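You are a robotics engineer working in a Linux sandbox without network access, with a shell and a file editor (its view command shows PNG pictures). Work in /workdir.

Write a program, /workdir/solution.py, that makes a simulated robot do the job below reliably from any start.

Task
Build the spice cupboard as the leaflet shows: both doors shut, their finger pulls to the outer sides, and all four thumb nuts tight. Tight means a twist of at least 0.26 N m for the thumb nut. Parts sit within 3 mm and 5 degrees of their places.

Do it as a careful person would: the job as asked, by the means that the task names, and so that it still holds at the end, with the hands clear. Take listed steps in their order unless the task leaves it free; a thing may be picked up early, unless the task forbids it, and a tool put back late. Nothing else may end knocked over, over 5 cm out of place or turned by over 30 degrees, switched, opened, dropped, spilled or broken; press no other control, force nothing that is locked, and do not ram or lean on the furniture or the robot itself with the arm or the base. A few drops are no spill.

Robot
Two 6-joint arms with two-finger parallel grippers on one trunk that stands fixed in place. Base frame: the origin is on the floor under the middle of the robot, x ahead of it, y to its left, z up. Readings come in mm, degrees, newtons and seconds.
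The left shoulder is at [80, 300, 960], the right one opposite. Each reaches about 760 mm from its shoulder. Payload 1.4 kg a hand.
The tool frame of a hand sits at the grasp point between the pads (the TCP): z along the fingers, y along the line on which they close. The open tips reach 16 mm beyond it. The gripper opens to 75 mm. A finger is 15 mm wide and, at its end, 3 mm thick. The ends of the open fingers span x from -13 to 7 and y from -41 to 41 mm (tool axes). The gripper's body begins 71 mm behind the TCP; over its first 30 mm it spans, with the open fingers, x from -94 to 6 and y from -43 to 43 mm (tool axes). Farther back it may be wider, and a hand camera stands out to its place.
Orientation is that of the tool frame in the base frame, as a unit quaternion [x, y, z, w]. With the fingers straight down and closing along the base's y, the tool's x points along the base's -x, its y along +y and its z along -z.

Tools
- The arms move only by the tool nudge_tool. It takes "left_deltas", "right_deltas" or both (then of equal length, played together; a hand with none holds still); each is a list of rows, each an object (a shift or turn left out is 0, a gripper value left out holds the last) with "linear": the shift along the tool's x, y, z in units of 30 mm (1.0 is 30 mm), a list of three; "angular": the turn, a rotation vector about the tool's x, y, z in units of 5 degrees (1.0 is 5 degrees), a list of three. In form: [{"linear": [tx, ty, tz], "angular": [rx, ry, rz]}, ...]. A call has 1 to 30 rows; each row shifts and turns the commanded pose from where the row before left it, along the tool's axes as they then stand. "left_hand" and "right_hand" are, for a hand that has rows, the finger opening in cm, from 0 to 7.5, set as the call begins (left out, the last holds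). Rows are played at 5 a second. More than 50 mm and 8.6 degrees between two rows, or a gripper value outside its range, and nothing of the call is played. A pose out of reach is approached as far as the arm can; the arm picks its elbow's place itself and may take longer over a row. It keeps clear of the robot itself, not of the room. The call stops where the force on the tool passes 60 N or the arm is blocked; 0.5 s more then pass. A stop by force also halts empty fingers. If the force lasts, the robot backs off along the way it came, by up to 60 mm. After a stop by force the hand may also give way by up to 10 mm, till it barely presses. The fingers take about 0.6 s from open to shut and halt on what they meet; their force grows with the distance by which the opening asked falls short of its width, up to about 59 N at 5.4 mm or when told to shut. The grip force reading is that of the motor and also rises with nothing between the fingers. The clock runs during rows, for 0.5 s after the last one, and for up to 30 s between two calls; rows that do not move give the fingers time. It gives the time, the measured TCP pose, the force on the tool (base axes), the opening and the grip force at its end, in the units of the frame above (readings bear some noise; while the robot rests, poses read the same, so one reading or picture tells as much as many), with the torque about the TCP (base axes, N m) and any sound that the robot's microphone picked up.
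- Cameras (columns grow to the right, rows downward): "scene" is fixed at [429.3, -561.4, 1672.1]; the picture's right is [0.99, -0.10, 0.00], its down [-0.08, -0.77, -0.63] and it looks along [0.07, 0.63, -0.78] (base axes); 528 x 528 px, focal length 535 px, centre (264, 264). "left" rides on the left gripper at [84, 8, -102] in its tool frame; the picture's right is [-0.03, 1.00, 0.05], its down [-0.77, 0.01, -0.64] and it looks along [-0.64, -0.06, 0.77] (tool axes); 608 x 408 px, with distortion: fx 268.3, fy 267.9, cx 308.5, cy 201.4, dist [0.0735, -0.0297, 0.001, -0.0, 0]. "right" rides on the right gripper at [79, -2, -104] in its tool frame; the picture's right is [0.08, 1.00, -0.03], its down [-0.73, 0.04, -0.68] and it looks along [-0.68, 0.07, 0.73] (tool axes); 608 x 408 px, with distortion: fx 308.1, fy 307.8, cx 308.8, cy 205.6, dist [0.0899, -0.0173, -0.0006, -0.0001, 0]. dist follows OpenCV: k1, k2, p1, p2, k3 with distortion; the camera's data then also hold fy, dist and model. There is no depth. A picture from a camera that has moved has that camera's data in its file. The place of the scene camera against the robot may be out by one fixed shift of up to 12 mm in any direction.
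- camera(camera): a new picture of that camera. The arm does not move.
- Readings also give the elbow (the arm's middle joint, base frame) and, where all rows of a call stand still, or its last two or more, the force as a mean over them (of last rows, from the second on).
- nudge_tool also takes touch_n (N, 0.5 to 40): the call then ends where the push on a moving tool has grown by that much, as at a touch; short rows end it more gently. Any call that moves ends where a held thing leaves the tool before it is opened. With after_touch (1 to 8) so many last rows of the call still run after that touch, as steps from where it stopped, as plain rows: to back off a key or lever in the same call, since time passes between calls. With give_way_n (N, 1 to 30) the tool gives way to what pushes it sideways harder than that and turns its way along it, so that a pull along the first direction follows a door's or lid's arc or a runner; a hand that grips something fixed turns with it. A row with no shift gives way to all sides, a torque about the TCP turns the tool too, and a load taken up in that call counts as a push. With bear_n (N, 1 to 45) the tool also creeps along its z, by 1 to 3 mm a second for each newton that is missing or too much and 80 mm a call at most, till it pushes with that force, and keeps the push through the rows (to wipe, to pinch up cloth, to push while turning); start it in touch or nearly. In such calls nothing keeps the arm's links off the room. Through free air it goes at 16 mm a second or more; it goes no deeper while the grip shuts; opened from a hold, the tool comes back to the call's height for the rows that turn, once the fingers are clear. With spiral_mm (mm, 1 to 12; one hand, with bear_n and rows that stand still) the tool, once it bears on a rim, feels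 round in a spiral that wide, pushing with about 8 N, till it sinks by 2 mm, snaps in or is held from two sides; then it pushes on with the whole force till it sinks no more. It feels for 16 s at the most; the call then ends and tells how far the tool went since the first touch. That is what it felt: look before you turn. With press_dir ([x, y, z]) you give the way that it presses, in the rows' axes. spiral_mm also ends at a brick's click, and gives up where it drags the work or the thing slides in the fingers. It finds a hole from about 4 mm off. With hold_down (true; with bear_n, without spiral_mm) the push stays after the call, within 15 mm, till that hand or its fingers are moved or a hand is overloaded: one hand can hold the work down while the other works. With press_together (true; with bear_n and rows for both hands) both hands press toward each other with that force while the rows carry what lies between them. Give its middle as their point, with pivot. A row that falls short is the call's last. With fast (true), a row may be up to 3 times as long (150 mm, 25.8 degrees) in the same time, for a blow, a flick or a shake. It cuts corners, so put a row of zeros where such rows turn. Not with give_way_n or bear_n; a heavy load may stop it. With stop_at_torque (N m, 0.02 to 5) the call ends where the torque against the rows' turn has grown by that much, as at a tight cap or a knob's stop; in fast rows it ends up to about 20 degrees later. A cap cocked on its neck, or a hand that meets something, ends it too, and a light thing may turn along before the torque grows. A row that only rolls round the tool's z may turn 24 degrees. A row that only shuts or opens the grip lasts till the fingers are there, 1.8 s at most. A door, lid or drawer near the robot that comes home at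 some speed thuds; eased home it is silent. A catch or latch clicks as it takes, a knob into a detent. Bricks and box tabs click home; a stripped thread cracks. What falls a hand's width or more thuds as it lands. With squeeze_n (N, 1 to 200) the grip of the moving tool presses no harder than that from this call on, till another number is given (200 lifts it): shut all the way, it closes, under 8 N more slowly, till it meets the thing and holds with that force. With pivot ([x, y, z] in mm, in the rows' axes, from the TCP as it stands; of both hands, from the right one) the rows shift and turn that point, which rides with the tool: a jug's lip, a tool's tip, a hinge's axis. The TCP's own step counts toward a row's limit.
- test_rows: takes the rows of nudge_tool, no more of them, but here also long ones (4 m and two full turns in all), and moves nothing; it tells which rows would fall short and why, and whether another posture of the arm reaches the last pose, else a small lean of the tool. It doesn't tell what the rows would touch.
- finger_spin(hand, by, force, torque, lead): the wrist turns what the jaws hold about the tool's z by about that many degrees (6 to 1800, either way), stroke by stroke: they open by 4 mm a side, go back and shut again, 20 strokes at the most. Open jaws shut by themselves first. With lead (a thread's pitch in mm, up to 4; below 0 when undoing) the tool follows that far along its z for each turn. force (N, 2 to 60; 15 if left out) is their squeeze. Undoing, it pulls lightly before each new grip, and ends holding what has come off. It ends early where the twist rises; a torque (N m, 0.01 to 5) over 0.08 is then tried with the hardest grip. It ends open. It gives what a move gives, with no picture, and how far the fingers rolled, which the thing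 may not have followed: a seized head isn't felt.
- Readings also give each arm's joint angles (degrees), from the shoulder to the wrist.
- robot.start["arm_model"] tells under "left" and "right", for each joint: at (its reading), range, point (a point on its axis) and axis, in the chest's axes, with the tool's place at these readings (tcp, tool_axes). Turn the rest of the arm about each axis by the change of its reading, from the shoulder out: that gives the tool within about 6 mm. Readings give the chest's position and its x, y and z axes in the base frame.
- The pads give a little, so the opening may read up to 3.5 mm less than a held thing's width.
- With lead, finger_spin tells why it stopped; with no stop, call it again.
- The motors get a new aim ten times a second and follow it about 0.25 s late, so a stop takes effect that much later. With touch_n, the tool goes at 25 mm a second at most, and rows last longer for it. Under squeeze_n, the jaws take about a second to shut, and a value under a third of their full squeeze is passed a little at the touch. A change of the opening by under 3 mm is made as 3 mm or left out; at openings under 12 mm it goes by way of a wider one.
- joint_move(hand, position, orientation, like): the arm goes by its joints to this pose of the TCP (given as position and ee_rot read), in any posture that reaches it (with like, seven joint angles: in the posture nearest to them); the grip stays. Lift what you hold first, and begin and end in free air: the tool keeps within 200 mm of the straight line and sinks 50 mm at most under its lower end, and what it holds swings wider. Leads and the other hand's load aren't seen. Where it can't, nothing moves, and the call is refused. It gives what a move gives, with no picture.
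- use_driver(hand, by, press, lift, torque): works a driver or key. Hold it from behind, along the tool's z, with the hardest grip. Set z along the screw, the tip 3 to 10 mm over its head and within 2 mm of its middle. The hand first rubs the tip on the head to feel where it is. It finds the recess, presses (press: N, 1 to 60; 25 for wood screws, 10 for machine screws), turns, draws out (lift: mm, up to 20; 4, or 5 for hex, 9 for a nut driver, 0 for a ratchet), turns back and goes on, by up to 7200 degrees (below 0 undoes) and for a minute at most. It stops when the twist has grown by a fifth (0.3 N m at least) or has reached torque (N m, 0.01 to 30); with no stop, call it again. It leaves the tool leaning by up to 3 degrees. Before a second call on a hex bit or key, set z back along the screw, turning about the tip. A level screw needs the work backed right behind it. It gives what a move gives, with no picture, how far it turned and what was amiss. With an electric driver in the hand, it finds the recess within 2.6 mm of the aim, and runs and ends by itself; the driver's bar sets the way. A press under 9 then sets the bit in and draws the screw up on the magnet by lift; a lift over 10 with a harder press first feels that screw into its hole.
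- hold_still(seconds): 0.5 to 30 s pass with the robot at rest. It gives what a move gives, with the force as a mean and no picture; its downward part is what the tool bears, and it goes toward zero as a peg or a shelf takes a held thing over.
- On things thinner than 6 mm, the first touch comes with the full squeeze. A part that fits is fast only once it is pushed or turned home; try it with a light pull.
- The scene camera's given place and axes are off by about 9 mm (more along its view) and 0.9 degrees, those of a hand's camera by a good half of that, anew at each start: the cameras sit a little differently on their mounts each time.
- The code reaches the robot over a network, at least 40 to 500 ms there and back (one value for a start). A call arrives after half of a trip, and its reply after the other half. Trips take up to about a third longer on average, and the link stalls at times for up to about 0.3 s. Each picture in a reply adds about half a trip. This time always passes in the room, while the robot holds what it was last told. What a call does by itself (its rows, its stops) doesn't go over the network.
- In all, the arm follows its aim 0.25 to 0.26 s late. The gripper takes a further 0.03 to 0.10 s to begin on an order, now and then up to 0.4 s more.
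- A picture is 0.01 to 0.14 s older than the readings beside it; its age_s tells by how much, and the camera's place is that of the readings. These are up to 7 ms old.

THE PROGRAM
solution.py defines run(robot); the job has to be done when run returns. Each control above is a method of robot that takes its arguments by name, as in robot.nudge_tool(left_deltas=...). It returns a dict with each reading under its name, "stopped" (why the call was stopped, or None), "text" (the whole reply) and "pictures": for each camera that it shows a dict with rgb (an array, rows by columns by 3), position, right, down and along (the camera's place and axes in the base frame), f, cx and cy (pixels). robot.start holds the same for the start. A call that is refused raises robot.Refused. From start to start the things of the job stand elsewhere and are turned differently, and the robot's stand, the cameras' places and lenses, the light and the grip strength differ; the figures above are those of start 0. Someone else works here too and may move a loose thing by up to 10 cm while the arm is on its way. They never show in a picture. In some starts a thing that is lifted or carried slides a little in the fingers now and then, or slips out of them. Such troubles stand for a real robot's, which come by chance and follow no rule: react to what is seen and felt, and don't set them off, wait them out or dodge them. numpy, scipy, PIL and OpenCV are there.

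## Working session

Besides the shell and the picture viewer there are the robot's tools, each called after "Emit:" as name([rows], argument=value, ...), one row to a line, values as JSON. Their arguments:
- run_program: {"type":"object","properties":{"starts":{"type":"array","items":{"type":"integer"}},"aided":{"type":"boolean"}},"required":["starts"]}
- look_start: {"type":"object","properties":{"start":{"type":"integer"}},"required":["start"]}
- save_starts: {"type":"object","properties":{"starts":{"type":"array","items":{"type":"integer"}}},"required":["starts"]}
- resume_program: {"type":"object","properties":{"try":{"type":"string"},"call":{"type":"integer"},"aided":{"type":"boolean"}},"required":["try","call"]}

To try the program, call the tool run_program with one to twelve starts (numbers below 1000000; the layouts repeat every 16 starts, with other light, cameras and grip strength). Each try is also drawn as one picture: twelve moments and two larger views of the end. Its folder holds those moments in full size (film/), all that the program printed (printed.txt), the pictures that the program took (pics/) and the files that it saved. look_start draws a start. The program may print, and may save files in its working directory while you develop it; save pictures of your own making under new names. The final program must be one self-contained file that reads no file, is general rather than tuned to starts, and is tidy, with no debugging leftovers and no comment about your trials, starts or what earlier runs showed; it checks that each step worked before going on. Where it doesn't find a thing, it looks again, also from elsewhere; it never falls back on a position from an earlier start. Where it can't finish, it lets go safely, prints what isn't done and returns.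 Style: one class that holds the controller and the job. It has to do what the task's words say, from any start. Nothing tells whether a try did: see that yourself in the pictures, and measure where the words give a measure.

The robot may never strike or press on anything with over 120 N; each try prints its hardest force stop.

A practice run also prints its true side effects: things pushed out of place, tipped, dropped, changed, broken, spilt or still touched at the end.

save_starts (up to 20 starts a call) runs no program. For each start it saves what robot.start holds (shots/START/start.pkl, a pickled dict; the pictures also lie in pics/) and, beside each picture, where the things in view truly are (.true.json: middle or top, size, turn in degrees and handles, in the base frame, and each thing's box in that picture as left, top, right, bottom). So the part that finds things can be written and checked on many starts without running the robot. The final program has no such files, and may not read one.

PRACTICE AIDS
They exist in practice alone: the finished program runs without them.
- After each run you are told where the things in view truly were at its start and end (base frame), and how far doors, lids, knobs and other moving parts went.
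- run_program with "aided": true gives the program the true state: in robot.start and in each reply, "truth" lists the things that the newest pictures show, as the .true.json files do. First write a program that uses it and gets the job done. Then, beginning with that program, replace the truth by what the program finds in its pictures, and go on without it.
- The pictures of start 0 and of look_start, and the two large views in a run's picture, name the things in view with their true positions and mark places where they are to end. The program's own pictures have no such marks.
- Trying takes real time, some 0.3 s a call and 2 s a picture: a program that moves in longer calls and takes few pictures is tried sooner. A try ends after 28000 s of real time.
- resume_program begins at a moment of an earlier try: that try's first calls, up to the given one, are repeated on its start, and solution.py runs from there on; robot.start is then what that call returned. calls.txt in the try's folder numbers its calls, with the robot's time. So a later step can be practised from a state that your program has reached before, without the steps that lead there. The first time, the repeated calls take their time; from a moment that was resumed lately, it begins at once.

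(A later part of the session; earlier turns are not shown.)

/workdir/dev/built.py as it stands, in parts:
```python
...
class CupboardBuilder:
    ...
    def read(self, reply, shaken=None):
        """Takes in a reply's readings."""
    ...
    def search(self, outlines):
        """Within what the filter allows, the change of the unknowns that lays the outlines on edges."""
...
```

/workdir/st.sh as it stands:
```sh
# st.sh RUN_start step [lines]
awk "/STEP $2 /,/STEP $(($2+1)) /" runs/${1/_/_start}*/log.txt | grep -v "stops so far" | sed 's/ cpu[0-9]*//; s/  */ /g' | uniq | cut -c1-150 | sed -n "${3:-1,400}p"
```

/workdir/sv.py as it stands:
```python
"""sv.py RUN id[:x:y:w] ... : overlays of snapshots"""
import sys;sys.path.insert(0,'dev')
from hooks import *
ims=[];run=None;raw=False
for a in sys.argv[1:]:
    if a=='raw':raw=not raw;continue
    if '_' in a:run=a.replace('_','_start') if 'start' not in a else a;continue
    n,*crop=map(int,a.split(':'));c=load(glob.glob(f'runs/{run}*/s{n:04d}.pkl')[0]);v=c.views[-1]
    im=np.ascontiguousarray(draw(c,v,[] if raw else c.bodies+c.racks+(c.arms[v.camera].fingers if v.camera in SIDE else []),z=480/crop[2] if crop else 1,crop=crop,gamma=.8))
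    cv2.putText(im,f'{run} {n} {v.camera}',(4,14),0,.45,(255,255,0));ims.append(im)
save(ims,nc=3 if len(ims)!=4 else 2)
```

View /workdir/v/a.png

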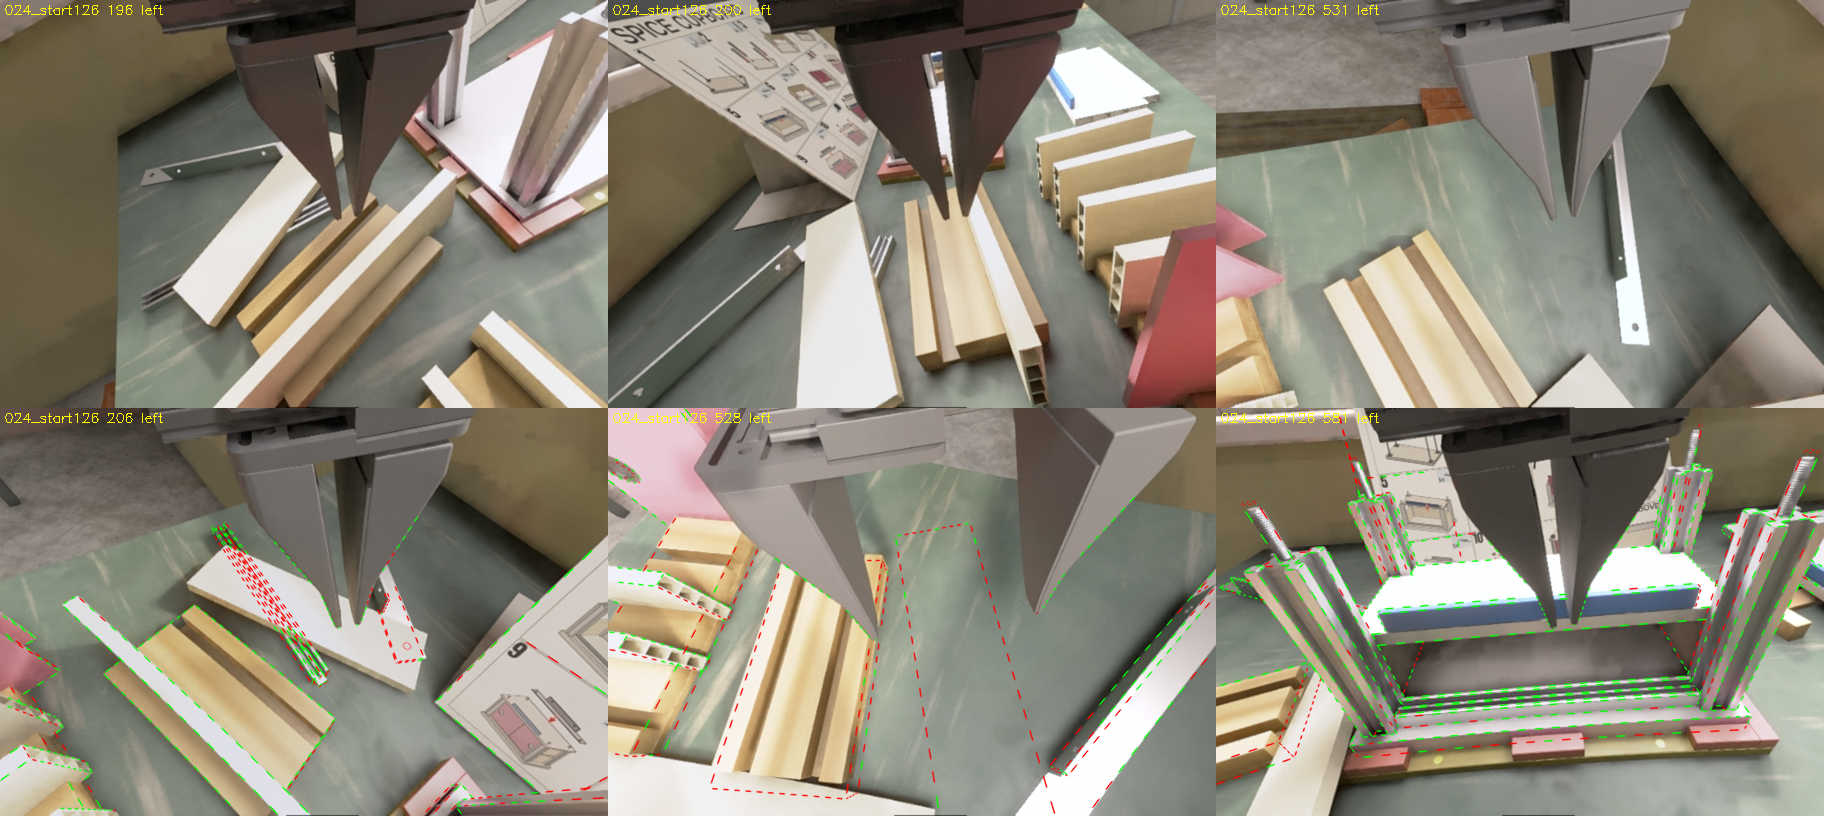

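```bash
cd /workdir && ls runs | cut -c1-3 | uniq -c | tr '\n' ' '; echo; grep -H "slipped out" runs/0{1,2}*/log.txt | sed 's/runs.//; s/.log.txt//; s/ cpu[0-9]*//' | cut -c1-120; echo; for r in 019 020 021 022 023 024; do python sm.py $r 2>/dev/null | sed 's/ m0\.[0-7]//g; s/ T\[[^]]*\]//g' | tr '|' '\n' | grep "slid\|hover" | sed 's/@[0-9]*//' | cut -c1-60 | tr '\n' ';'; echo; done
```

```text
      1 002       1 003       4 004       1 005       1 006       3 007       8 008       8 009       8 010       4 011       2 012       2 013       1 014       1 015       6 016       6 017       6 018       8 019       8 020       8 021       8 022      10 023       9 024 
019_start82:[552 1435s] TROUBLE the door has slipped out of the fingers
020_start105:[295 697s] TROUBLE the track has slipped out of the fingers
020_start96:[383 991s] TROUBLE the shelf has slipped out of the fingers
024_start126:[193 499s] TROUBLE the long plank has slipped out of the fingers
024_start130:[391 959s] TROUBLE the shelf has slipped out of the fingers

 6sho l <slid 6> e12 ; 9lon l <hover True 5> e7 ; 1pos r e-0 e2 <hover True 10> > > > e2 e8 <feel 2> ; 6sho l <slid 6> <slid 8> <hover True 5> <slid 13> <slid 7> ; 11sho l <hover True 8> <slid 6> <slid 12> <slid 15> <hover ; 12doo l <slid 13> e6 <shut -3.0> ;
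 7tra l-12 <hover True 6> e1 e2 e2 e2 <hover True 6> e11 m2.; 7tra l !295:stopped {295 track has slipped out of fingers} ; 15rai l-12 <slid 7> e-6 e-8 <hover True 5> <hover True 7> e; 7tra l-24 l-18 > e12 <hover True 16> <slid 13> e8 ; 7tra l-12 l-18 > <hover True 5> <slid 7> e6 ;

 2pos l <slid 6> e9 <feel 3> ; 14top r+30 <slid 6> e12 ; 7tra l-18 l <hover True 5> e7 <feel 5> ; 7tra l+6 <slid 6> e9 ; 13doo l <slid 7> e8 <shut 1.1> ; 15rai l-24 <slid 7> e8 ;
 7tra l-6 <slid 6> e7 ; 7tra l-24 l-18 > > > {384 track did not come between finger; 15rai l-6 <slid 6> <slid 30> <slid 39> <slid 19> <slid 0> <; 1pos l <slid 15> e8 ; 4lon l > e5 <slid 9> e5 <slid 6> > > > e6 ; 7tra l+6 <slid 6> e5 ; 1pos l <slid 14> e7 ; 15rai l-24 <slid 7> e9 ;
 1pos l <slid 15> e8 ; 16nut l <slid 18> <slid 16> <slid 13> <hover False 17> <sli; 4lon l <slid 16> e8 ; 8she r-6 <slid 11> e9 ; 4lon l !193:stopped {193 long plank has slipped out of fing; 8she l <slid 9> e7 ; 8she l-12 !391:stopped {391 shelf has slipped out of finger; 15rai l-24 e8 e-3 <hover True 13> e6 <feel 12> <feel 13> <f;
```

```bash
cd /workdir && for f in runs/0{19,20,21,22,23,24}*/log.txt; do echo -n "$(echo $f | sed 's/runs.//; s/_start/_/; s/.log.txt//') "; awk '/STEP 15 /,/STEP 16 /' $f | grep "WAY\|ENTRY\|HEIGHT" | sed 's/\[[^]]*\] //' | awk '/WAY/{printf "W%.1f,%s,%.0f ",$3,$4,$5} /ENTRY/{printf "e%s ",$4} /HEIGHT/{printf "h%.0f ",$2}'; echo; done | grep W | cut -c1-130 | paste - - | column -t -s$'\t' | cut -c1-220
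```

```text
bash: column: command not found
```

```bash
cd /workdir && for f in runs/0{17,18,19,20,21,22,23,24}*/log.txt; do echo -n "$(echo $f | sed 's/runs.0//; s/_start/_/; s/.log.txt//') "; awk '/STEP 15 /,/STEP 16 /' $f | grep "WAY\|ENTRY\|HEIGHT" | sed 's/^\[[^]]*\] *//' | awk '/WAY/{printf "W%s%.1f,%d,%.0f ",substr($2,1,1),$3,$4,$5} /ENTRY/{printf "e%.0f ",$4} /HEIGHT/{printf "h%.0f ",$2}'; echo; done | grep W | cut -c1-110 | paste -d'|' - - 
```

```text
18_65 Wl0.0,0,0 Wr0.5,0,0 e2 e7 h1 h1 h1 |18_69 Wl0.0,0,0 e10 h2 h2 h2 
18_75 Wl3.4,-12,0 e8 h2 h2 h2 |18_76 Wl0.0,0,0 e12 h2 h2 h3 
18_77 Wl0.0,0,0 e8 h3 h3 h4 |19_80 Wl0.0,0,0 Wr0.0,0,0 Wl0.0,0,0 Wr0.0,0,0 Wl3.9,-12,0 e7 h2 
19_87 Wl0.0,0,0 Wl0.0,0,0 Wr0.0,0,0 Wl0.0,0,0 Wr4.0,-12,0 e3 e8 h1 |19_95 Wl0.8,0,0 e10 h1 
20_100 Wl6.7,-24,0 e10 h3 |20_105 Wl0.0,0,0 Wl0.2,0,4 e-6 e-8 Wl0.2,0,4 Wl0.5,0,0 e-2 Wl0.9,0,0 e-2 e-4 Wl1.7,-6,0 e-2 e-4 Wl1.8,-6,0 e5 
20_106 Wr4.0,-12,0 e7 h1 |20_98 Wl2.3,-6,0 e10 h1 
22_112 Wl0.0,0,0 Wr0.0,0,0 Wl5.0,-18,0 e9 h2 |22_113 Wl0.0,0,0 Wl0.0,0,0 Wr0.6,0,0 e12 h2 
22_114 Wl3.5,-12,0 e6 h1 |22_119 Wl0.0,0,0 Wl0.0,0,0 Wr0.0,0,0 Wl0.0,0,0 Wr3.8,-12,0 e8 h1 
22_120 Wl0.0,0,0 Wr0.0,0,0 e6 h3 |22_123 Wl3.5,-12,0 Wl3.4,-12,0 e8 h1 
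23_118 Wl7.5,-24,0 e5 h1 |23_121 Wl0.0,0,0 e9 h1 
23_122 Wr5.2,-18,0 e6 h1 |23_124 Wl0.0,0,0 e10 h1 
23_127 Wl0.4,0,0 Wl0.5,0,0 Wl0.3,0,0 Wl0.4,0,0 Wl0.2,0,0 Wl0.2,0,0 Wl0.4,0,0 Wl0.7,0,10 Wl0.0,0,0 Wl0.0,0,0 Wl|23_128 Wl0.0,0,0 Wr0.0,0,0 Wl4.1,-12,0 e15 h1 
23_131 Wl3.8,-12,0 e6 h0 |23_132 Wl6.7,-24,0 e5 h2 
23_135 Wl0.0,0,0 Wl0.0,0,0 Wr0.0,0,0 Wl0.0,0,0 Wr3.9,-12,0 e7 h2 |23_139 Wl3.5,-12,0 Wl3.4,-12,0 e9 h2 
24_117 Wl0.0,0,0 e8 h1 |24_125 Wl0.0,0,0 e6 h2 
24_129 Wl0.0,0,0 Wl0.0,0,0 Wr0.7,0,0 e7 h4 |24_134 Wl7.3,-24,0 e8 e-3 Wl7.0,-24,0 e6 h12 h13 h15 
24_136 Wl0.0,0,0 Wr0.0,0,0 e8 h1 |24_137 Wl0.0,0,0 e6 h0 
24_143 Wl0.9,0,0 e9 h0 |
```

```bash
cd /workdir && cat src/20_vision.py | sed -n 60,251p
```

```text
        inside = (depth > 15) & (r2 < 2.5) & (np.minimum(u, v) > border)
        return pixels, inside & (u < wide - 1 - border) & (v < high - 1 - border)

    @staticmethod
    def hidden(eye, points, solids):
        """Which points lie behind any of the convex solids."""
        out = np.zeros(len(points), bool)
        points = np.c_[points, np.ones(len(points))].astype(np.float32)
        for planes, a in zip(solids.astype(np.float32), (solids @ np.r_[eye, 1]).astype(np.float32)):
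            facing = a > 0
            if facing.any():
                behind = np.flatnonzero((planes[facing] @ points.T).max(0) < 0)
                if len(behind):
                    b = planes @ points[behind].T
                    t = a[:, None] / (a[:, None] - b + 1e-9)
                    leaves = np.where(b[~facing] > 0, t[~facing], 1).min(0)
                    out[behind[t[facing].max(0) < leaves]] = True
        return out

    def screens(self, view):
        """All that can hide something in this view."""
        solids = [self.solids(body) + (0, 0, 0, 0.25) for body in self.bodies + self.racks]
        for hand, (q, opening, _) in view.arms.items():
            planes = np.array([b[0] for b in self.arm_blocks(hand, q + self.joint_error(hand, q), opening)])
            solids.append(planes[:4] - (0, 0, 0, 0.5) if hand == view.camera else planes - (0, 0, 0, 1.5))
        return np.concatenate(solids)

    def edge_points(self, body, rows, eye):
        """World middles and directions of some of a body's edge pieces."""
        T, size = self.where(body), self.size_of(body)
        points, along = carry(T, rows[:, :3] * size), rows[:, 3:6] @ T[:3, :3].T
        return points + unit(np.cross(along, points - eye)) * rows[:, 7:] * size, along

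    def visible(self, view, bodies):
        """For each body that shows, which of its edge pieces do; not those that are seen along a face."""
        pose = self.camera_frame(view)[0]
        eye = pose[:3, 3]
        points = np.concatenate([self.edge_points(body, body.shape.edges, eye)[0] for body in bodies])
        counts = [len(body.shape.edges) for body in bodies]
        radius = np.abs(np.concatenate([body.shape.edges[:, 7:] for body in bodies]))
        probes = points + unit(eye - points) * 3 * radius.clip(0, 3)
        seen = self.project(view, pose, points)[1]
        test = seen & np.repeat([len(body.shape.solids) > 0 for body in bodies], counts)
        if test.any():
            seen[test] = ~self.hidden(eye, probes[test], self.screens(view))
        shown = []
        for body, first, count in zip(bodies, np.cumsum([0] + counts), counts):
            which = np.flatnonzero(seen[first:first + count])
            if len(which) and body.kind in SLABS:
                for side in (GRAZING, -GRAZING):
                    aside = self.where(body)[:3, 0] * side * np.linalg.norm(probes[first] - eye)
                    which = which[~self.hidden(eye + aside, probes[first + which], self.solids(body) + (0, 0, 0, 0.05))]
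            shown += [(body, which)] * (len(which) >= 4)
        return shown

    def outline(self, view, shown):
        """Where the shown edge pieces should be in the picture, and how the unknowns move them."""
        pose, camera_twists = self.camera_frame(view)
        columns = []
        for number, (body, which) in enumerate(shown):
            rows = body.shape.edges[which]
            T, J = self.frame(body)
            points, along = self.edge_points(body, rows, pose[:3, 3])
            probed = self.project(view, pose, points[:, None] + np.r_[np.zeros((1, 3)), 0.1 * np.eye(3)])[0]
            G = np.swapaxes(probed[:, 1:] - probed[:, :1], 1, 2) * 10
            A = (np.concatenate([G, np.cross(points[:, None], G)], -1).reshape(-1, 6) @ (J - camera_twists))
            if view.pose is None:
                A[:, self.size] = (G @ (rows[:, :3] @ T[:3, :3].T)[..., None]).ravel() * body.shape.scaled
            span = (G @ along[..., None])[..., 0] * rows[:, 6:7]
            vague = 0.25 * np.linalg.norm(G[:, 0], axis=1) * body.shape.scaled
            columns.append((probed[:, 0], span, vague, A.reshape(len(rows), 2, -1), body.shape.labels[which] + 1000 * number))
        pixels, span, vague, A, label = (np.concatenate(c) for c in zip(*columns))
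        length = 2 * np.linalg.norm(span, axis=1)
        return Record(view=view, pixels=pixels, span=span, normal=unit(span)[:, ::-1] * (-1, 1), A=A, length=length,
                      vague=vague, share=length / (12 + np.bincount(label, length)[label] / 4))

    @staticmethod
    def direction_bins(span):
        return np.round(np.arctan2(span[..., 1], span[..., 0]) * DIRECTIONS / np.pi).astype(int) % DIRECTIONS

    def search(self, outlines):
        """Within what the filter allows, the change of the unknowns that lays the outlines on edges."""
        share, A, pixels, span = (np.concatenate([getattr(e, name) for e in outlines])
                                  for name in ("share", "A", "pixels", "span"))
        pick = np.sort(self.rng.choice(len(share), min(len(share), 220), replace=False, p=share / share.sum()))
        ends = np.searchsorted(pick, np.cumsum([0] + [len(e.length) for e in outlines]))
        A = A[pick].reshape(-1, len(self.x))
        used = np.flatnonzero(np.abs(A).max(0) > 1e-9)
        values, vectors = np.linalg.eigh(self.P[np.ix_(used, used)])
        U, S, _ = svd(A[:, used] @ (vectors * np.sqrt(values.clip(0))), full_matrices=False, lapack_driver="gesvd")
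        reach = S / np.sqrt(len(pick))
        n = min(6, int((reach > 0.3).sum()))
        if reach[0] < 0.7:
            return np.zeros(len(self.x))
        modes, reach = (U[:, :n] * S[:n]).T.astype(np.float32), reach[:n]
        bins = self.direction_bins(span[pick])
        weight = np.maximum(share[pick], share.sum() / 220 * (len(share) > 220)).astype(np.float32)
        rest = (pixels[pick] + 0.5).astype(np.float32)

        def score(z, tolerance):
            at = ((z.astype(np.float32) @ modes).reshape(len(z), -1, 2) + rest).astype(np.int32)
            near = np.maximum(0, 1 - np.arange(256, dtype=np.float32) / (10 * tolerance))
            total = 0
            for e, a, b in zip(outlines, ends, ends[1:]):
                high, wide = e.view.rgb.shape[:2]
                cells = (bins[a:b] * high + at[:, a:b, 1].clip(0, high - 1)) * wide + at[:, a:b, 0].clip(0, wide - 1)
                total = total + near[e.view.distance.ravel()[cells]] @ weight[a:b]
            return total / weight.sum() - 0.003 * (z ** 2).sum(1)

        count = int(np.clip(np.prod(1 + reach / 1.5) * 60, 150, 6000))
        z = np.r_[np.zeros((1, n)), self.rng.normal(0, 1.4, (count, n))]
        tolerance = np.clip(reach[0] / 2.5, 2.0, 9.0)
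        for keep in (24, 16, 10, 6, 4, 3, 2, 1)[0 if reach[0] > 4 else 3:]:
            ranked = z[np.argsort(-score(z, tolerance))[:400]]
            best = []
            while len(ranked) and len(best) < keep:
                best.append(ranked[0])
                ranked = ranked[np.linalg.norm((ranked - ranked[0]) * reach, axis=1) > tolerance]
            step = np.minimum(0.35 * tolerance / reach, 0.7)
            z = np.r_[best, np.repeat(best, 100, 0) + self.rng.normal(0, 1, (100 * len(best), n)) * step
                      * self.rng.uniform(0.2, 1, (100 * len(best), 1))]
            tolerance = max(2.0, tolerance * 0.72)
        z = z[score(z, tolerance).argmax()]
        return self.P @ (A.T @ (U[:, :n] @ (z / S[:n])))

    @staticmethod
    def measure(view, edges, window):
        """Across each edge piece: how far the picture's edge lies, how clear it is, and its bright side."""
        steps = np.arange(-5, 5.01, 0.5)
        at = (edges.pixels[:, None, None] + edges.normal[:, None, None] * steps[:, None, None]
              + edges.span[:, None, None] * np.linspace(-0.75, 0.75, 5)[:, None])
        at = at.reshape(len(at), -1, 2).astype(np.float32)
        profile = cv2.remap(view.rgb.astype(np.float32), at, None, cv2.INTER_CUBIC, borderMode=cv2.BORDER_REPLICATE)
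        profile = profile.reshape(len(at), len(steps), 5, 3).mean(2)
        slope = (profile[:, 3:] - profile[:, :-3]) / 1.5
        steps = steps[3:] - 0.75
        strength = np.sqrt((slope ** 2).mean(-1))
        left, middle, right = strength[:, :-2], strength[:, 1:-1], strength[:, 2:]
        peak = (middle >= left) & (middle > right) & (middle > 1.2 + 1.2 * view.grain)
        peak &= middle > 0.2 * strength.max(1, keepdims=True)
        merit = peak * np.sqrt(middle) * np.exp(-0.5 * (steps[1:-1] / window) ** 2)
        k = (np.arange(len(at)), merit.argmax(1))
        offset = steps[1:-1][k[1]] + 0.25 * (right[k] - left[k]) / np.maximum(2 * middle[k] - left[k] - right[k], 1e-6)
        clarity = peak[k] * middle[k] / (middle[k] + 3 + 2 * view.grain)
        return np.where(peak[k], offset, 9.0), clarity, np.tanh(slope[:, 1:-1][k].mean(-1) / 25)

    def narrowed(self, H, weight):
        """The Kalman gain of these measurements, as a function, and the doubt that they leave."""
        used = np.flatnonzero(np.abs(H).max(0) > 1e-9)
        H = H[:, used]
        information = H.T @ (H * weight[:, None])
        K = self.P[:, used] @ np.linalg.inv(np.eye(len(used)) + information @ self.P[np.ix_(used, used)])
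        P = self.P - K @ information @ self.P[used]
        return lambda offset: K @ (H.T @ (weight * offset)), (P + P.T) / 2

    def refine(self, sights, start):
        """An iterated Kalman update from this first guess; nothing is committed."""
        prior = self.x
        self.x = prior + start
        for window in (1.8, 1.2, 0.9, 0.8):
            outlines = [self.outline(*sight) for sight in sights]
            for e in outlines:
                offset, clarity, bright = self.measure(e.view, e, window)
                glare = self.glare[e.view.camera]
                e.H = (e.normal[:, None] @ e.A)[:, 0]
                e.H[:, glare] = -bright * (e.view.pose is None)
                e.offset = offset + bright * self.x[glare]
                e.weight = e.share * clarity * np.maximum(0, 1 - (e.offset / (2 * window)) ** 2) ** 2
                e.weight /= 0.3 ** 2 + e.vague ** 2
                e.met = np.abs(e.offset) < np.maximum(0.8, 2 * e.vague)
            H, offset, weight, length, share, met = (np.concatenate([getattr(e, name) for e in outlines])
                                                     for name in ("H", "offset", "weight", "length", "share", "met"))
            gain, P = self.narrowed(H, weight)
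            self.x = prior + gain(offset + H @ (self.x - prior))
        x, self.x = self.x, prior
        return Record(x=x, P=P, outlines=outlines, extent=length.sum(), quality=length @ met / length.sum(), support=share @ (met - 0.4))

    def match(self, views, bodies):
        """Fits these bodies together to the pictures."""
        prior, start = self.x, np.zeros(len(self.x))
        for first in (True, False):
            self.x = prior + start
            sights = [(view, shown) for view in views if (shown := self.visible(view, bodies))]
            self.x = prior
            if not sights:
                return Record(quality=0.0, extent=0.0, support=0.0)
            if first:
                start = self.search([self.outline(*sight) for sight in sights])
            if not start.any():
                break
        return self.refine(sights, start)
```

```bash
cd /workdir && cat src/30_motion.py; sed -n '686,690p' runs/024_start130/calls.txt | cut -c1-200
```

```text
    # ------------------------------------------------------------ keeping clear

    def reach(self, hand, tools):
        """True joint angles for tool poses, and how far they are inside their ranges."""
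        q = backward(hand, tools)
        return q, self.room(hand, q)

    def room(self, hand, q):
        room = np.array(joint_room(q) + 3 * DEG)
        near = room > 0
        room[near] = np.minimum(room[near], joint_room(q[near] - self.joint_error(hand, q[near]) * (1, 1, 0, 1, 1, 1)))
        return room

    def within_reach(self, hand, tool):
        """Joint angles for this pose or, beyond a joint's range, for one that is rather turned than shifted."""
        q, load = backward(hand, tool), self.arms[hand].load
        error = self.joint_error(hand, q.clip(JOINT_LOW, JOINT_HIGH))
        low = JOINT_LOW - JOINT_SPARE * (0.5, 0.5, 0.2, 0.5, 0.5, 0.5) + error.clip(-1.5 * DEG)
        high = JOINT_HIGH + JOINT_SPARE / 2 + error.clip(None, 1.5 * DEG)
        if ((q > low) & (q < high)).all():
            return q
        points = carry(inverse(self.held(hand)), FITS[load.kind].points) if load else np.zeros((1, 3))

        def off(angles):
            T = inverse(tool) @ forward(hand, angles)
            return np.r_[(carry(T, points) - points).ravel(), 50 * six_of(T)[3:]]

        return least_squares(off, q.clip(low, high), bounds=(low, high), max_nfev=20).x

    def blocks(self, body, pose=None):
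        return [block(b * self.size_of(body), self.where(body) if pose is None else pose) for b in body.shape.bulk]

    def obstacles(self, *but):
        """All that stands still, as convex blocks."""
        found = [block(box((0, 1500), 1500, (-60, 0)), self.where("bench"))] + self.unseen
        found += [block(b, np.eye(4)) for b in TRUNK]
        for body in self.bodies + self.racks:
            if not any(body is b for b in but) and not self.in_hand(body):
                found += self.blocks(body)
        return found

    def other_arm(self, hand):
        """The other arm with its load, as it stands and as it is about to stand."""
        other = self.arms[OTHER[hand]]
        found = self.blocks(other.load) if other.load else []
        for q in [self.joints(OTHER[hand]), *other.ahead]:
            found += self.arm_blocks(OTHER[hand], q, other.opening)
        return found

    def hand_beads(self, hand, opening):
        finger = FINGER_BEADS + (0, opening / 2, 0, 0)
        camera = np.c_[carry(self.lens_pose(hand), CAMERA_BEADS[:, :3]), CAMERA_BEADS[:, 3]]
        return np.r_[finger, finger * (1, -1, 1, 1), HAND_BEADS, camera]

    def body_beads(self, body):
        return np.concatenate([beads(b * self.scale, 0.0, 14.0) for b in body.shape.bulk])

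    @staticmethod
    def gap(balls, poses, obstacles, most=25.0):
        """For each pose of a set of balls, their least distance from the obstacles."""
        least = np.full(len(poses), most)
        for first in range(0, len(poses), 400):
            T = poses[first:first + 400].astype(np.float32)
            points = T[:, :3, :3] @ balls[:, :3].T.astype(np.float32) + T[:, :3, 3:]
            low, high, extra = points.min(2), points.max(2), most + balls[:, 3].max()
            for planes, tips in obstacles:
                start, end = tips.min(0) - extra, tips.max(0) + extra
                rows = np.flatnonzero(((high > start) & (low < end)).all(1) & (least[first:first + 400] > -15))
                if len(rows):
                    near = points[rows]
                    i, j = np.nonzero(((near > start[:, None]) & (near < end[:, None])).all(1))
                    np.minimum.at(least, first + rows[i], -depth_in(planes[None], near[i, :, j]) - balls[j, 3])
        return least

    def clearance(self, hand, q, opening, obstacles, load=None, most=25.0):
        """For each row of joint angles, how far the arm and its load stay from the obstacles."""
        frames = links(hand, q)
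        least = self.gap(self.hand_beads(hand, opening), frames[6], obstacles, most)
        for j, balls in ARM_BEADS:
            least = np.minimum(least, self.gap(balls, frames[j], obstacles, most))
        own = [block(b, np.eye(4)) for j, b in ARM_BOXES]
        least = np.minimum(least, self.gap(self.hand_beads(hand, opening), inverse(frames[1]) @ frames[6], own[:1], most))
        if load:
            poses = frames[6] @ inverse(self.where(hand)) @ self.where(load)
            balls = self.body_beads(load)
            least = np.minimum(least, self.gap(balls, poses, obstacles, most))
            for (j, _), limb in zip(ARM_BOXES, own):
                least = np.minimum(least, self.gap(balls[::3], inverse(frames[j]) @ poses, [limb], most))
        return least

    def route(self, hand, goal, opening):
        """Joint waypoints that lead clear of everything to the goal, from two random trees; None if there are none."""
        ends, load = np.array([self.joints(hand), goal]), self.arms[hand].load
        obstacles = self.obstacles() + self.other_arm(hand)
        tight = self.clearance(hand, ends, opening, obstacles, load).clip(-22, 17) - 3
        growth = 0.08

        def advance(a, b):
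            """The end of the free stretch from a toward b. The room asked for grows away from the ends."""
            path = np.linspace(a, b, 2 + int(effort(a, b) / 12))
            for first in range(1, len(path), 16):
                q = path[first:first + 16]
                wanted = np.minimum(17, (tight + growth * effort(q[:, None], ends)).min(1))
                shut = np.flatnonzero(self.clearance(hand, q, opening, obstacles, load, 17.0).clip(-15) < wanted)
                if len(shut):
                    return path[max(0, first + shut[0] - 2)]
            return b

        def grow(tree, target):
            chain = tree[np.argmin(effort(np.array([c[-1] for c in tree]), target))]
            q = advance(chain[-1], target)
            if q is target or effort(q, chain[-1]) > 5:
                tree.append(chain + [q])
            return q is target

        trees = [[q] for q in ends[:, None].tolist()]
        if grow(trees[0], ends[1]):
            return [goal]
        for k in range(500):
            end, wide, growth = k % 2, min(1.0, 0.2 + k / 100), 0.08 / 2 ** (k // 120)
            if k % 6 < 2:
                aside = self.rng.uniform((-90, -60), (30, 60)) * self.rng.uniform(-0.2, 1)
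                target = backward(hand, shift(*aside, self.rng.uniform(30, 160)) @ forward(hand, ends[end]))
            else:
                target = ends[end] + self.rng.uniform(0, 0.8, 2) @ (np.array([ends[1 - end], UPRIGHT]) - ends[end])
                target += wide * self.rng.normal(0, (20, 20, 25, 30, 25, 35)) * DEG
            grow(trees[end], np.clip(target, JOINT_LOW + JOINT_SPARE, JOINT_HIGH - JOINT_SPARE))
            if grow(trees[1 - end], np.array(trees[end][-1][-1])):
                way = np.array(trees[0][-1] + trees[1][-1][-2::-1])
                for shares in self.rng.uniform(-0.3, 1.3, (25, 2, 1)).clip(0, 1):
                    legs = np.sort(self.rng.choice(len(way) - 1, 2, replace=False))
                    a, b = way[legs] + shares * (way[legs + 1] - way[legs])
                    if advance(a, b) is b:
                        way = np.r_[way[:legs[0] + 1], [a, b], way[legs[1] + 1:]]
                return way[1:][effort(way[1:], way[:-1]) > 0.01]
        return None

    # ------------------------------------------------------------ moving

    def drive(self, hand, path, stride=40.0, opening=None, rest=0, tremble=0.0, shake=False, **options):
        """Follows true joint angles. A tremble on the way and a fading shake at the end undo the joints' friction."""
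        arm = self.arms[hand]
        poses, last = [arm.command], backward(hand, arm.command)
        aims = self.as_read(hand, np.maximum(np.reshape(path, (-1, 6)), JOINT_LOW - JOINT_SPARE))
        aims += tremble * np.outer((-1) ** np.arange(len(aims), 0, -1), SHAKE[0])
        for aim in np.clip(aims, JOINT_LOW - JOINT_SPARE * (1, 1, 1.4, 0.9, 1, 0.7), JOINT_HIGH + 0.7 * JOINT_SPARE):
            for n in itertools.count(1):
                T = np.r_[poses[-1:], forward(hand, np.linspace(last, aim, n + 1)[1:])]
                steps = inverse(T[:-1]) @ T[1:]
                turned = Rotation.from_matrix(steps[:, :3, :3]).magnitude().max()
                if np.linalg.norm(steps[:, :3, 3], axis=1).max() < stride and turned < 8.3 * DEG or n > 200:
                    break
            poses += list(T[1:])
            last = aim
        poses += list(forward(hand, last + SHAKE)) if shake else poses[-1:] * rest
        if opening is not None:
            options[hand + "_hand"] = float(np.clip(opening, 0, 75)) / 10
        for first in range(0, len(poses) - 1, 30):
            part = poses[first:first + 31]
            steps = [six_of(inverse(a) @ b) for a, b in zip(part, part[1:])]
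            rows = [{"linear": (s[:3] / 30).tolist(), "angular": (s[3:] / (5 * DEG)).tolist()} for s in steps]
            self.read(self.robot.nudge_tool(**{hand + "_deltas": rows}, **options), hand if shake else None)
            arm.command = part[-1]
            self.check_loads()
            if self.reply["stopped"] or any("out of reach" in key for key in self.reply):
                self.anchor(hand)
                return False
        return True

    def check_loads(self):
        for hand, arm in self.arms.items():
            if arm.load and arm.opening < 0.7:
                part, arm.load = arm.load, None
                self.anchor(hand)
                self.leave_on(part, "bench")
                self.miss(part, "has slipped out of the fingers")

    def anchor(self, hand, share=1.0):
        """Counts the next move from where the arm has got to."""
        arm = self.arms[hand]
        arm.command = arm.command @ motion(share * six_of(inverse(arm.command) @ forward(hand, arm.q)))

    def travel(self, hand, goal, opening=None, insist=True):
        """Takes an arm to these joint angles, around whatever is in the way; if need be, the other arm leaves."""
        widest = max(self.arms[hand].opening, opening or 0)
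        for _ in range(3):
            self.anchor(hand)
            way = self.route(hand, goal, widest)
            if way is not None and (self.drive(hand, way, opening=opening) or effort(self.joints(hand), goal) < 20):
                self.anchor(hand)
                return True
            if not insist:
                return False
            self.park(OTHER[hand], False)
        raise RuntimeError(f"there is no way for the {hand} arm")

    def glide(self, hand, tools, stride=12.0, **options):
        """Moves the tool in straight lines through these poses."""
        path, T = [], self.where(hand)
        for goal in tools:
            six = six_of(inverse(T) @ goal)
            n = 1 + int(max(np.linalg.norm(six[:3]) / (0.8 * stride), np.linalg.norm(six[3:]) / (6 * DEG)))
            path += [T @ motion(six * (k + 1) / n) for k in range(n)]
            T = goal
        return self.drive(hand, [self.within_reach(hand, T) for T in path], max(stride, 12.0), **options)

    def grip(self, hand, opening, rest=1, **options):
        self.drive(hand, [], opening=opening, rest=rest, **options)

    def settle(self, hand, goal, what=None, points=((0, 0, 10),), within=0.6, tries=5):
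        """Corrects the arm till these points of the tool, or of what it holds, are at the goal."""
        for left in range(tries, -1, -1):
            T = self.where(what or hand)
            miss = np.linalg.norm((carry(goal, points) - carry(T, points)) * (1, 1, 0.6), axis=1).max()
            if miss < within or not left:
                return miss
            self.glide(hand, [goal @ inverse(T) @ self.where(hand)], shake=True)
            self.anchor(hand, 1.0 if miss > 5 else 0.6)

686 1437.4 s nudge_tool
687 1439.3 s nudge_tool
688 1445.6 s nudge_tool
689 1445.7 s camera
690 1450.9 s nudge_tool
```

```bash
cd /workdir && python sv.py 024_130 675 678 682 689; cat dev/hooks.py | sed -n 1,200p | grep -n "def \|pickle" ; cat t71.py
```

```text
6:    def __init__(s,robot,n=0):s.r,s.n,s.start,s.Refused=robot,n,robot.start,robot.Refused;s.truth=None
7:    def __getattr__(s,name):
8:        def call(**k):
17:    def say(s,*a):print('[%d %.0fs cpu%.0f]'%(s.robot.n,s.reply['time_s'],time.process_time()),*a)
18:    def accept(s,fit):
20:    def look(s,camera,focus=None):
23:    def note_ladder(s,fits):s.ladder=[Record(quality=f.quality,extent=f.extent,support=f.support) for f in fits];k=int(np.argmax([f.support for f in fits]));s.__dict__.setdefault('fits',[]).extend(['*'*k]*(k>0))
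24:    def note_way(s,*a):s.__dict__.setdefault('ways',[]).append(a)
25:    def let_go(s,hand,part,opening):
28:    def note(s,k,a,b,T):s.say('locate',k,'%.2f/%.2f'%(a,b),T[:3,3].round())
29:    def report(s,hand,part,place,tag=''):
31:    def settle(s,hand,goal,what=None,points=((0,0,10),),within=.6,tries=5):
33:    def glide(s,*a,**k):
36:    def watch(s,hand,part,points):
37:        def sd():T=s.offset_terms(part,points);return np.sqrt(np.diag(T@s.P@T.T))[:3]
38:        def at():return carry(inverse(s.where(s.base))@s.where(part),points)
40:    def dump(s,name,nv):
41:        def slim(v):return Record(**{**vars(v),'rgb':cv2.imencode('.png',v.rgb.astype(np.uint8))[1],'distance':None,'colours':None})
45:        class P(pickle.Pickler):
46:            def persistent_id(_,o):return IDS.get(id(o))
48:    def checkpoint(s,tag,nv=2):s.dump(f'c{s.robot.n:04d}.pkl',nv);s.say('CHECKPOINT',tag)
49:    def truth(s,name):
52:def load(name,robot=None,cls=None):
54:    class U(pickle.Unpickler):
55:        def persistent_load(_,k):return SHAPES.get(k) or SHAPES["leaflet 100"]
58:    def fat(v):
63:def harness(robot,job,*resume):
import sys;sys.path.insert(0,'dev')
from hooks import *
run=sys.argv[1].replace('_','_start')
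for n in sys.argv[2:]:
    c=load(f'runs/{run}/s{int(n):04d}.pkl');v=c.views[-1];c.say=lambda *a:0
    T=c.where(v.camera)[:3,3]
    part=min(c.bodies,key=lambda b:np.linalg.norm(c.middle(b)-T))
    f=c.match([v],[part]);o=f.outlines[0]
    print(n,part.kind,'%.2f/%d'%(f.quality,f.extent),c.follow([v],part),'noise %.2f'%np.median(o.vague),[round(float(o.length@(abs(o.offset)<t)/o.length.sum()),2) for t in (.8,1.1,1.4,1.7,2)])
```

View /workdir/v/a.png

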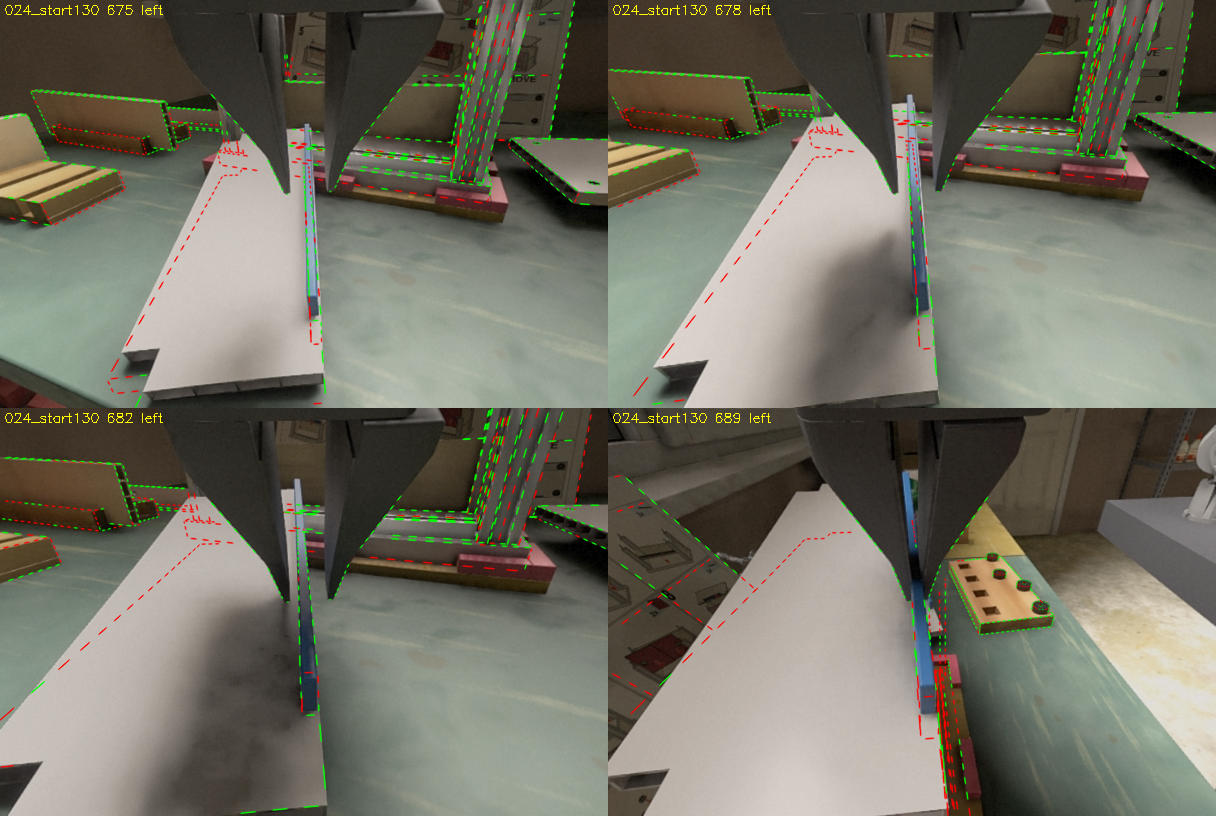

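```bash
cd /workdir && sed -n 40,62p dev/hooks.py; grep -n '"door"\|"track"\|"rail"\|"nut"\|SYMMETRY' -A2 src/05_shapes.py | cut -c1-170 | head -40; python - <<'E'
import re,glob,collections,numpy as np
d=collections.defaultdict(list);t=collections.defaultdict(list)
for f in glob.glob('runs/02[1-4]*/log.txt'):
    seen=set();L=open(f).read().split('\n');k=0
    for l in L:
        m=re.search(r'^\[(\d+) .*locate ([a-z ]+) ([\d.]+)/([\d.]+)',l)
        if m and int(m[1])<42 and m[2] not in seen: seen.add(m[2]);d[m[2]].append(float(m[4]))
        if ' PLAN ' in l:k=2;q=[]
        m=re.search(r'look \w+ ([a-z ]+) .* ([\d.]+)/\d+X?$',l)
        if m and k:
            k-=1;q.append(float(m[2]))
            if not k:t[m[1]].append(max(q))
for k,v in d.items():print(k,np.percentile(v,[0,10,50]).round(2),np.sort(t.get(k,[]))[:5])
for k,v in t.items():print(k,np.sort(v)[:6])
E
```

```text
    def dump(s,name,nv):
        def slim(v):return Record(**{**vars(v),'rgb':cv2.imencode('.png',v.rgb.astype(np.uint8))[1],'distance':None,'colours':None})
        d={k:v for k,v in vars(s).items() if k not in('robot','troubles')}
        d['views']=[slim(v) for v in s.views[-nv:]];d['lenses']={k:slim(v) for k,v in s.lenses.items()} if nv>1 else {}
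        d['reply']={k:v for k,v in s.reply.items() if k!='pictures'};d['n']=s.robot.n;d['truth']=s.robot.truth
        class P(pickle.Pickler):
            def persistent_id(_,o):return IDS.get(id(o))
        import io;b=io.BytesIO();P(b).dump(d);open(name,'wb').write(zlib.compress(b.getvalue(),1))
    def checkpoint(s,tag,nv=2):s.dump(f'c{s.robot.n:04d}.pkl',nv);s.say('CHECKPOINT',tag)
    def truth(s,name):
        return [(t['centre'],t.get('yaw'),t.get('tilt')) for t in s.robot.truth or [] if KIND.get(t['name'],t['name'])==name]
IDS={id(v):k for k,v in SHAPES.items()}
def load(name,robot=None,cls=None):
    import io
    class U(pickle.Unpickler):
        def persistent_load(_,k):return SHAPES.get(k) or SHAPES["leaflet 100"]
    d=U(io.BytesIO(zlib.decompress(open(name,'rb').read()))).load()
    c=object.__new__(cls or Dev);vars(c).update(d);c.robot=Link(robot or Record(start=None,Refused=KeyError),d['n']);c.robot.truth=vars(c).pop('truth')
    def fat(v):
        G=v.given;w=c.prepare(v.camera,dict(rgb=cv2.imdecode(v.rgb,1),f=v.focal[0],fy=v.focal[1],cx=v.centre[0]+.5,cy=v.centre[1]+.5,dist=v.lens,position=G[:3,3],right=G[:3,0],down=G[:3,1],along=G[:3,2]));w.arms=v.arms;w.place=getattr(v,"place",None);return w
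    c.troubles=(RuntimeError,c.robot.Refused);[vars(s).setdefault('turns',0.) for s in getattr(c,'steps',[])]
    c.views=[fat(v) for v in c.views];c.lenses={k:fat(v) for k,v in c.lenses.items()}
    return c
125:    "track": shape([box(5.1, 112.5, (0, SHEET)), box(0.6, 107.5, (SHEET, 11))]
126-                   + both(lambda a: box((5.8 * a, 8.3 * a), 107.5, (0, 12))), bulk=[box(8.3, 107.5, (0, 12))]),
127-    "shelf": shape([box(37.5, 125.3, (0, BOARD)), box((37.5, 55), 107.7, (0, BOARD)),
--
129:    "door": shape([box(2, 58.75, (0, DOOR))], rings=corners(lambda a, b: ((2 * a, 36, 65), 10.55 + 1.85 * b, 0)),
130-                  colour=("pink", (0, 50, DOOR - 5))),
131-    "top": shape([box(68.4, 138.4, (0, BOARD)), box((-66.5, -61.6), 80, (BOARD, 25.8))],
--
133:    "rail": shape([box(13.5, 134.4, (0, SHEET)), box((10.5, 13.5), 80.4, (SHEET, 28))],
134-                  rings=both(lambda b: ((-1.5, ROD_Y * b, SHEET), 3.5))),
135:    "nut": shape(cylinders=[(0, 0, 0, NUT, 12.5)], rings=[((0, 0, NUT), 3), ((0, 0, 0), 12.5)],
136-                 bulk=[box(12, 12, (0, NUT))], colour=("dark", (6, 7, NUT))),
137-    "plank rack": shape([box(35, 125, (0, RACK_TOP))]),
--
144:    + [("door", shift(0, y, RACK_FLOOR) @ turn(2, np.pi / 2) @ turn(1, 2.8 * DEG)) for y in (63, 105)],
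145-    "long rack": [("long plank", shift(x, 0, RACK_FLOOR)) for x in (-22, 22)],
146-    "post rack": [("post", shift(32.3, y, RACK_FLOOR)) for y in (-87, -29, 29, 87)],
--
149:SYMMETRY = {"post": 4, "long plank": 2, "short plank": 2, "track": 2, "long rack": 2, "nut": 24}
150-
151-
--
212:SLABS, GRAZING = ("door", "long plank", "short plank"), 5 * DEG
213-CELL = 2.5
214-FOUND = 0.58
--
220:           "nut": (shift(0, 0, (RACK_TOP, 0)), (1.5, 1.5, 0.7, 0.3, 0.3, 0)),
221-           **{kind: ([shift(0, 0, SHAPES[kind].bounds[1, 0]) @ SIDEWAYS], (1.5, 3, 3, 2, 0.5, 0.5))
222-              for kind in ("post", "long plank", "short plank")}}
--
226:LIES = {"track": 1, "rail": 1, "plank rack": 1, "long rack": 1, "top": -1, "nut": -1, "post rack": -1}
227:RACK_PLAY = {"post": (0.7, 0.7, 0.4, 0.5, 0.5, 2), "door": (0.7, 3, 0.4, 0.2, 2, 1),
228-             "short plank": (0.7, 4, 0.4, 0.2, 0.7, 0.7), "long plank": (0.7, 4, 0.4, 0.2, 0.7, 0.7)}
full plank rack [0.83 0.89 0.92] []
full long rack [0.85 0.89 0.92] []
full post rack [0.76 0.8  0.86] []
shelf [0.77 0.82 0.88] [0.49 0.65 0.83 0.84 0.85]
top [0.8  0.85 0.89] [0.8  0.86 0.86 0.87 0.87]
rail [0.68 0.72 0.79] [0.68 0.72 0.73 0.75 0.75]
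track [0.61 0.64 0.74] [0.63 0.65 0.69 0.74 0.75]
nut [0.63 0.69 0.76] [0.71 0.72 0.73 0.77 0.77]
post [0.57 0.62 0.64 0.65 0.66 0.7 ]
long plank [0.5  0.54 0.7  0.72 0.76 0.77]
short plank [0.91 0.91 0.92 0.92 0.93 0.93]
track [0.63 0.65 0.69 0.74 0.75 0.77]
shelf [0.49 0.65 0.83 0.84 0.85 0.85]
door [0.93 0.94 0.98 0.99 1.   1.  ]
top [0.8  0.86 0.86 0.87 0.87 0.89]
rail [0.68 0.72 0.73 0.75 0.75 0.79]
nut [0.71 0.72 0.73 0.77 0.77 0.78]
```

```bash
cd /workdir && cp -r src src_v8 && for r in 019_start82:552 020_start105:295 020_start96:383 024_start134:799 024_start117:899; do f=${r%:*}; n=${r#*:}; echo "== $f"; awk -F'[][ ]' -v n=$n '$2>n && $2<n+22' runs/$f/log.txt | grep "look\|locate\|TROUB" | sed 's/ [0-9]*s cpu[0-9]*//; s/  */ /g' | cut -c1-48 | awk '{printf "%s; ", ($2=="look")? $1 : $0}'; echo; done; python sv.py raw 019_82 559 020_105 301 024_134 805 024_126 533 024_117 688:330:320:160 024_126 535
```

```text
== 019_start82
[555]; [557]; [559]; [559] locate door 0.42/0.35 [327. 651. 5.]; [559] locate door 0.29/0.23 [475. 643. 4.]; [561]; [563]; [565]; [565] locate door 0.54/0.57 [517. 69. 5.]; [565] locate door 0.52/0.37 [514. 116. 3.]; [567]; [569]; [571]; [571] locate door 0.62/0.49 [711. 278. 3.]; [571] locate door 0.38/0.35 [353. 627. 3.]; 
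== 020_start105
[297]; [299]; [301]; [301] locate track 0.89/0.80 [499. 377. 1.]; [301] locate track 0.81/0.72 [501. 345. 1.]; [303]; [305]; [309]; [316]; 
== 020_start96
[386]; [388]; [390]; [390] locate shelf 1.04/0.90 [433. 160. 0.]; [390] locate shelf 0.72/0.62 [428. 174. -0.]; [392]; [394]; [396]; [400]; [402]; 
== 024_start134
[802]; [804]; [806]; [806] locate rail 0.56/0.50 [501. -19. -0.]; [806] locate rail 0.51/0.42 [711. 50. -0.]; [808]; [810]; [812]; [812] locate rail 0.33/0.24 [764. 518. -1.]; [812] locate rail 0.33/0.23 [749. 517. -1.]; [814]; [816]; [818]; [818] locate rail 0.43/0.39 [318. 517. -0.]; [818] locate rail 0.43/0.36 [369. 520. -0.]; [820]; 
== 024_start117
[902]; [904]; [906]; [906] locate nut 0.38/0.20 [544. 328. -0.]; [906] locate nut 0.34/0.23 [556. 317. -0.]; [909]; [911]; [913]; [913] locate nut 0.48/0.24 [ 608. -347. 0.]; [913] locate nut 0.47/0.27 [ 456. -239. 22.]; [915]; [917]; [919]; [919] locate nut 0.48/0.30 [ 604. -315. 22.]; [919] locate nut 0.37/0.25 [ 565. -150. 0.]; Traceback (most recent call last):
  File "/workdir/sv.py", line 8, in <module>
    n,*crop=map(int,a.split(':'));c=load(glob.glob(f'runs/{run}*/s{n:04d}.pkl')[0]);v=c.views[-1]
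                                         ~~~~~~~~~~~~~~~~~~~~~~~~~~~~~~~~~~~~~~^^^
IndexError: list index out of range
```

```bash
cd /workdir && python sv.py raw 019_82 559 020_105 301 024_134 806 024_126 533 535 024_117 688:270:300:160
```

```text
(no output)
```

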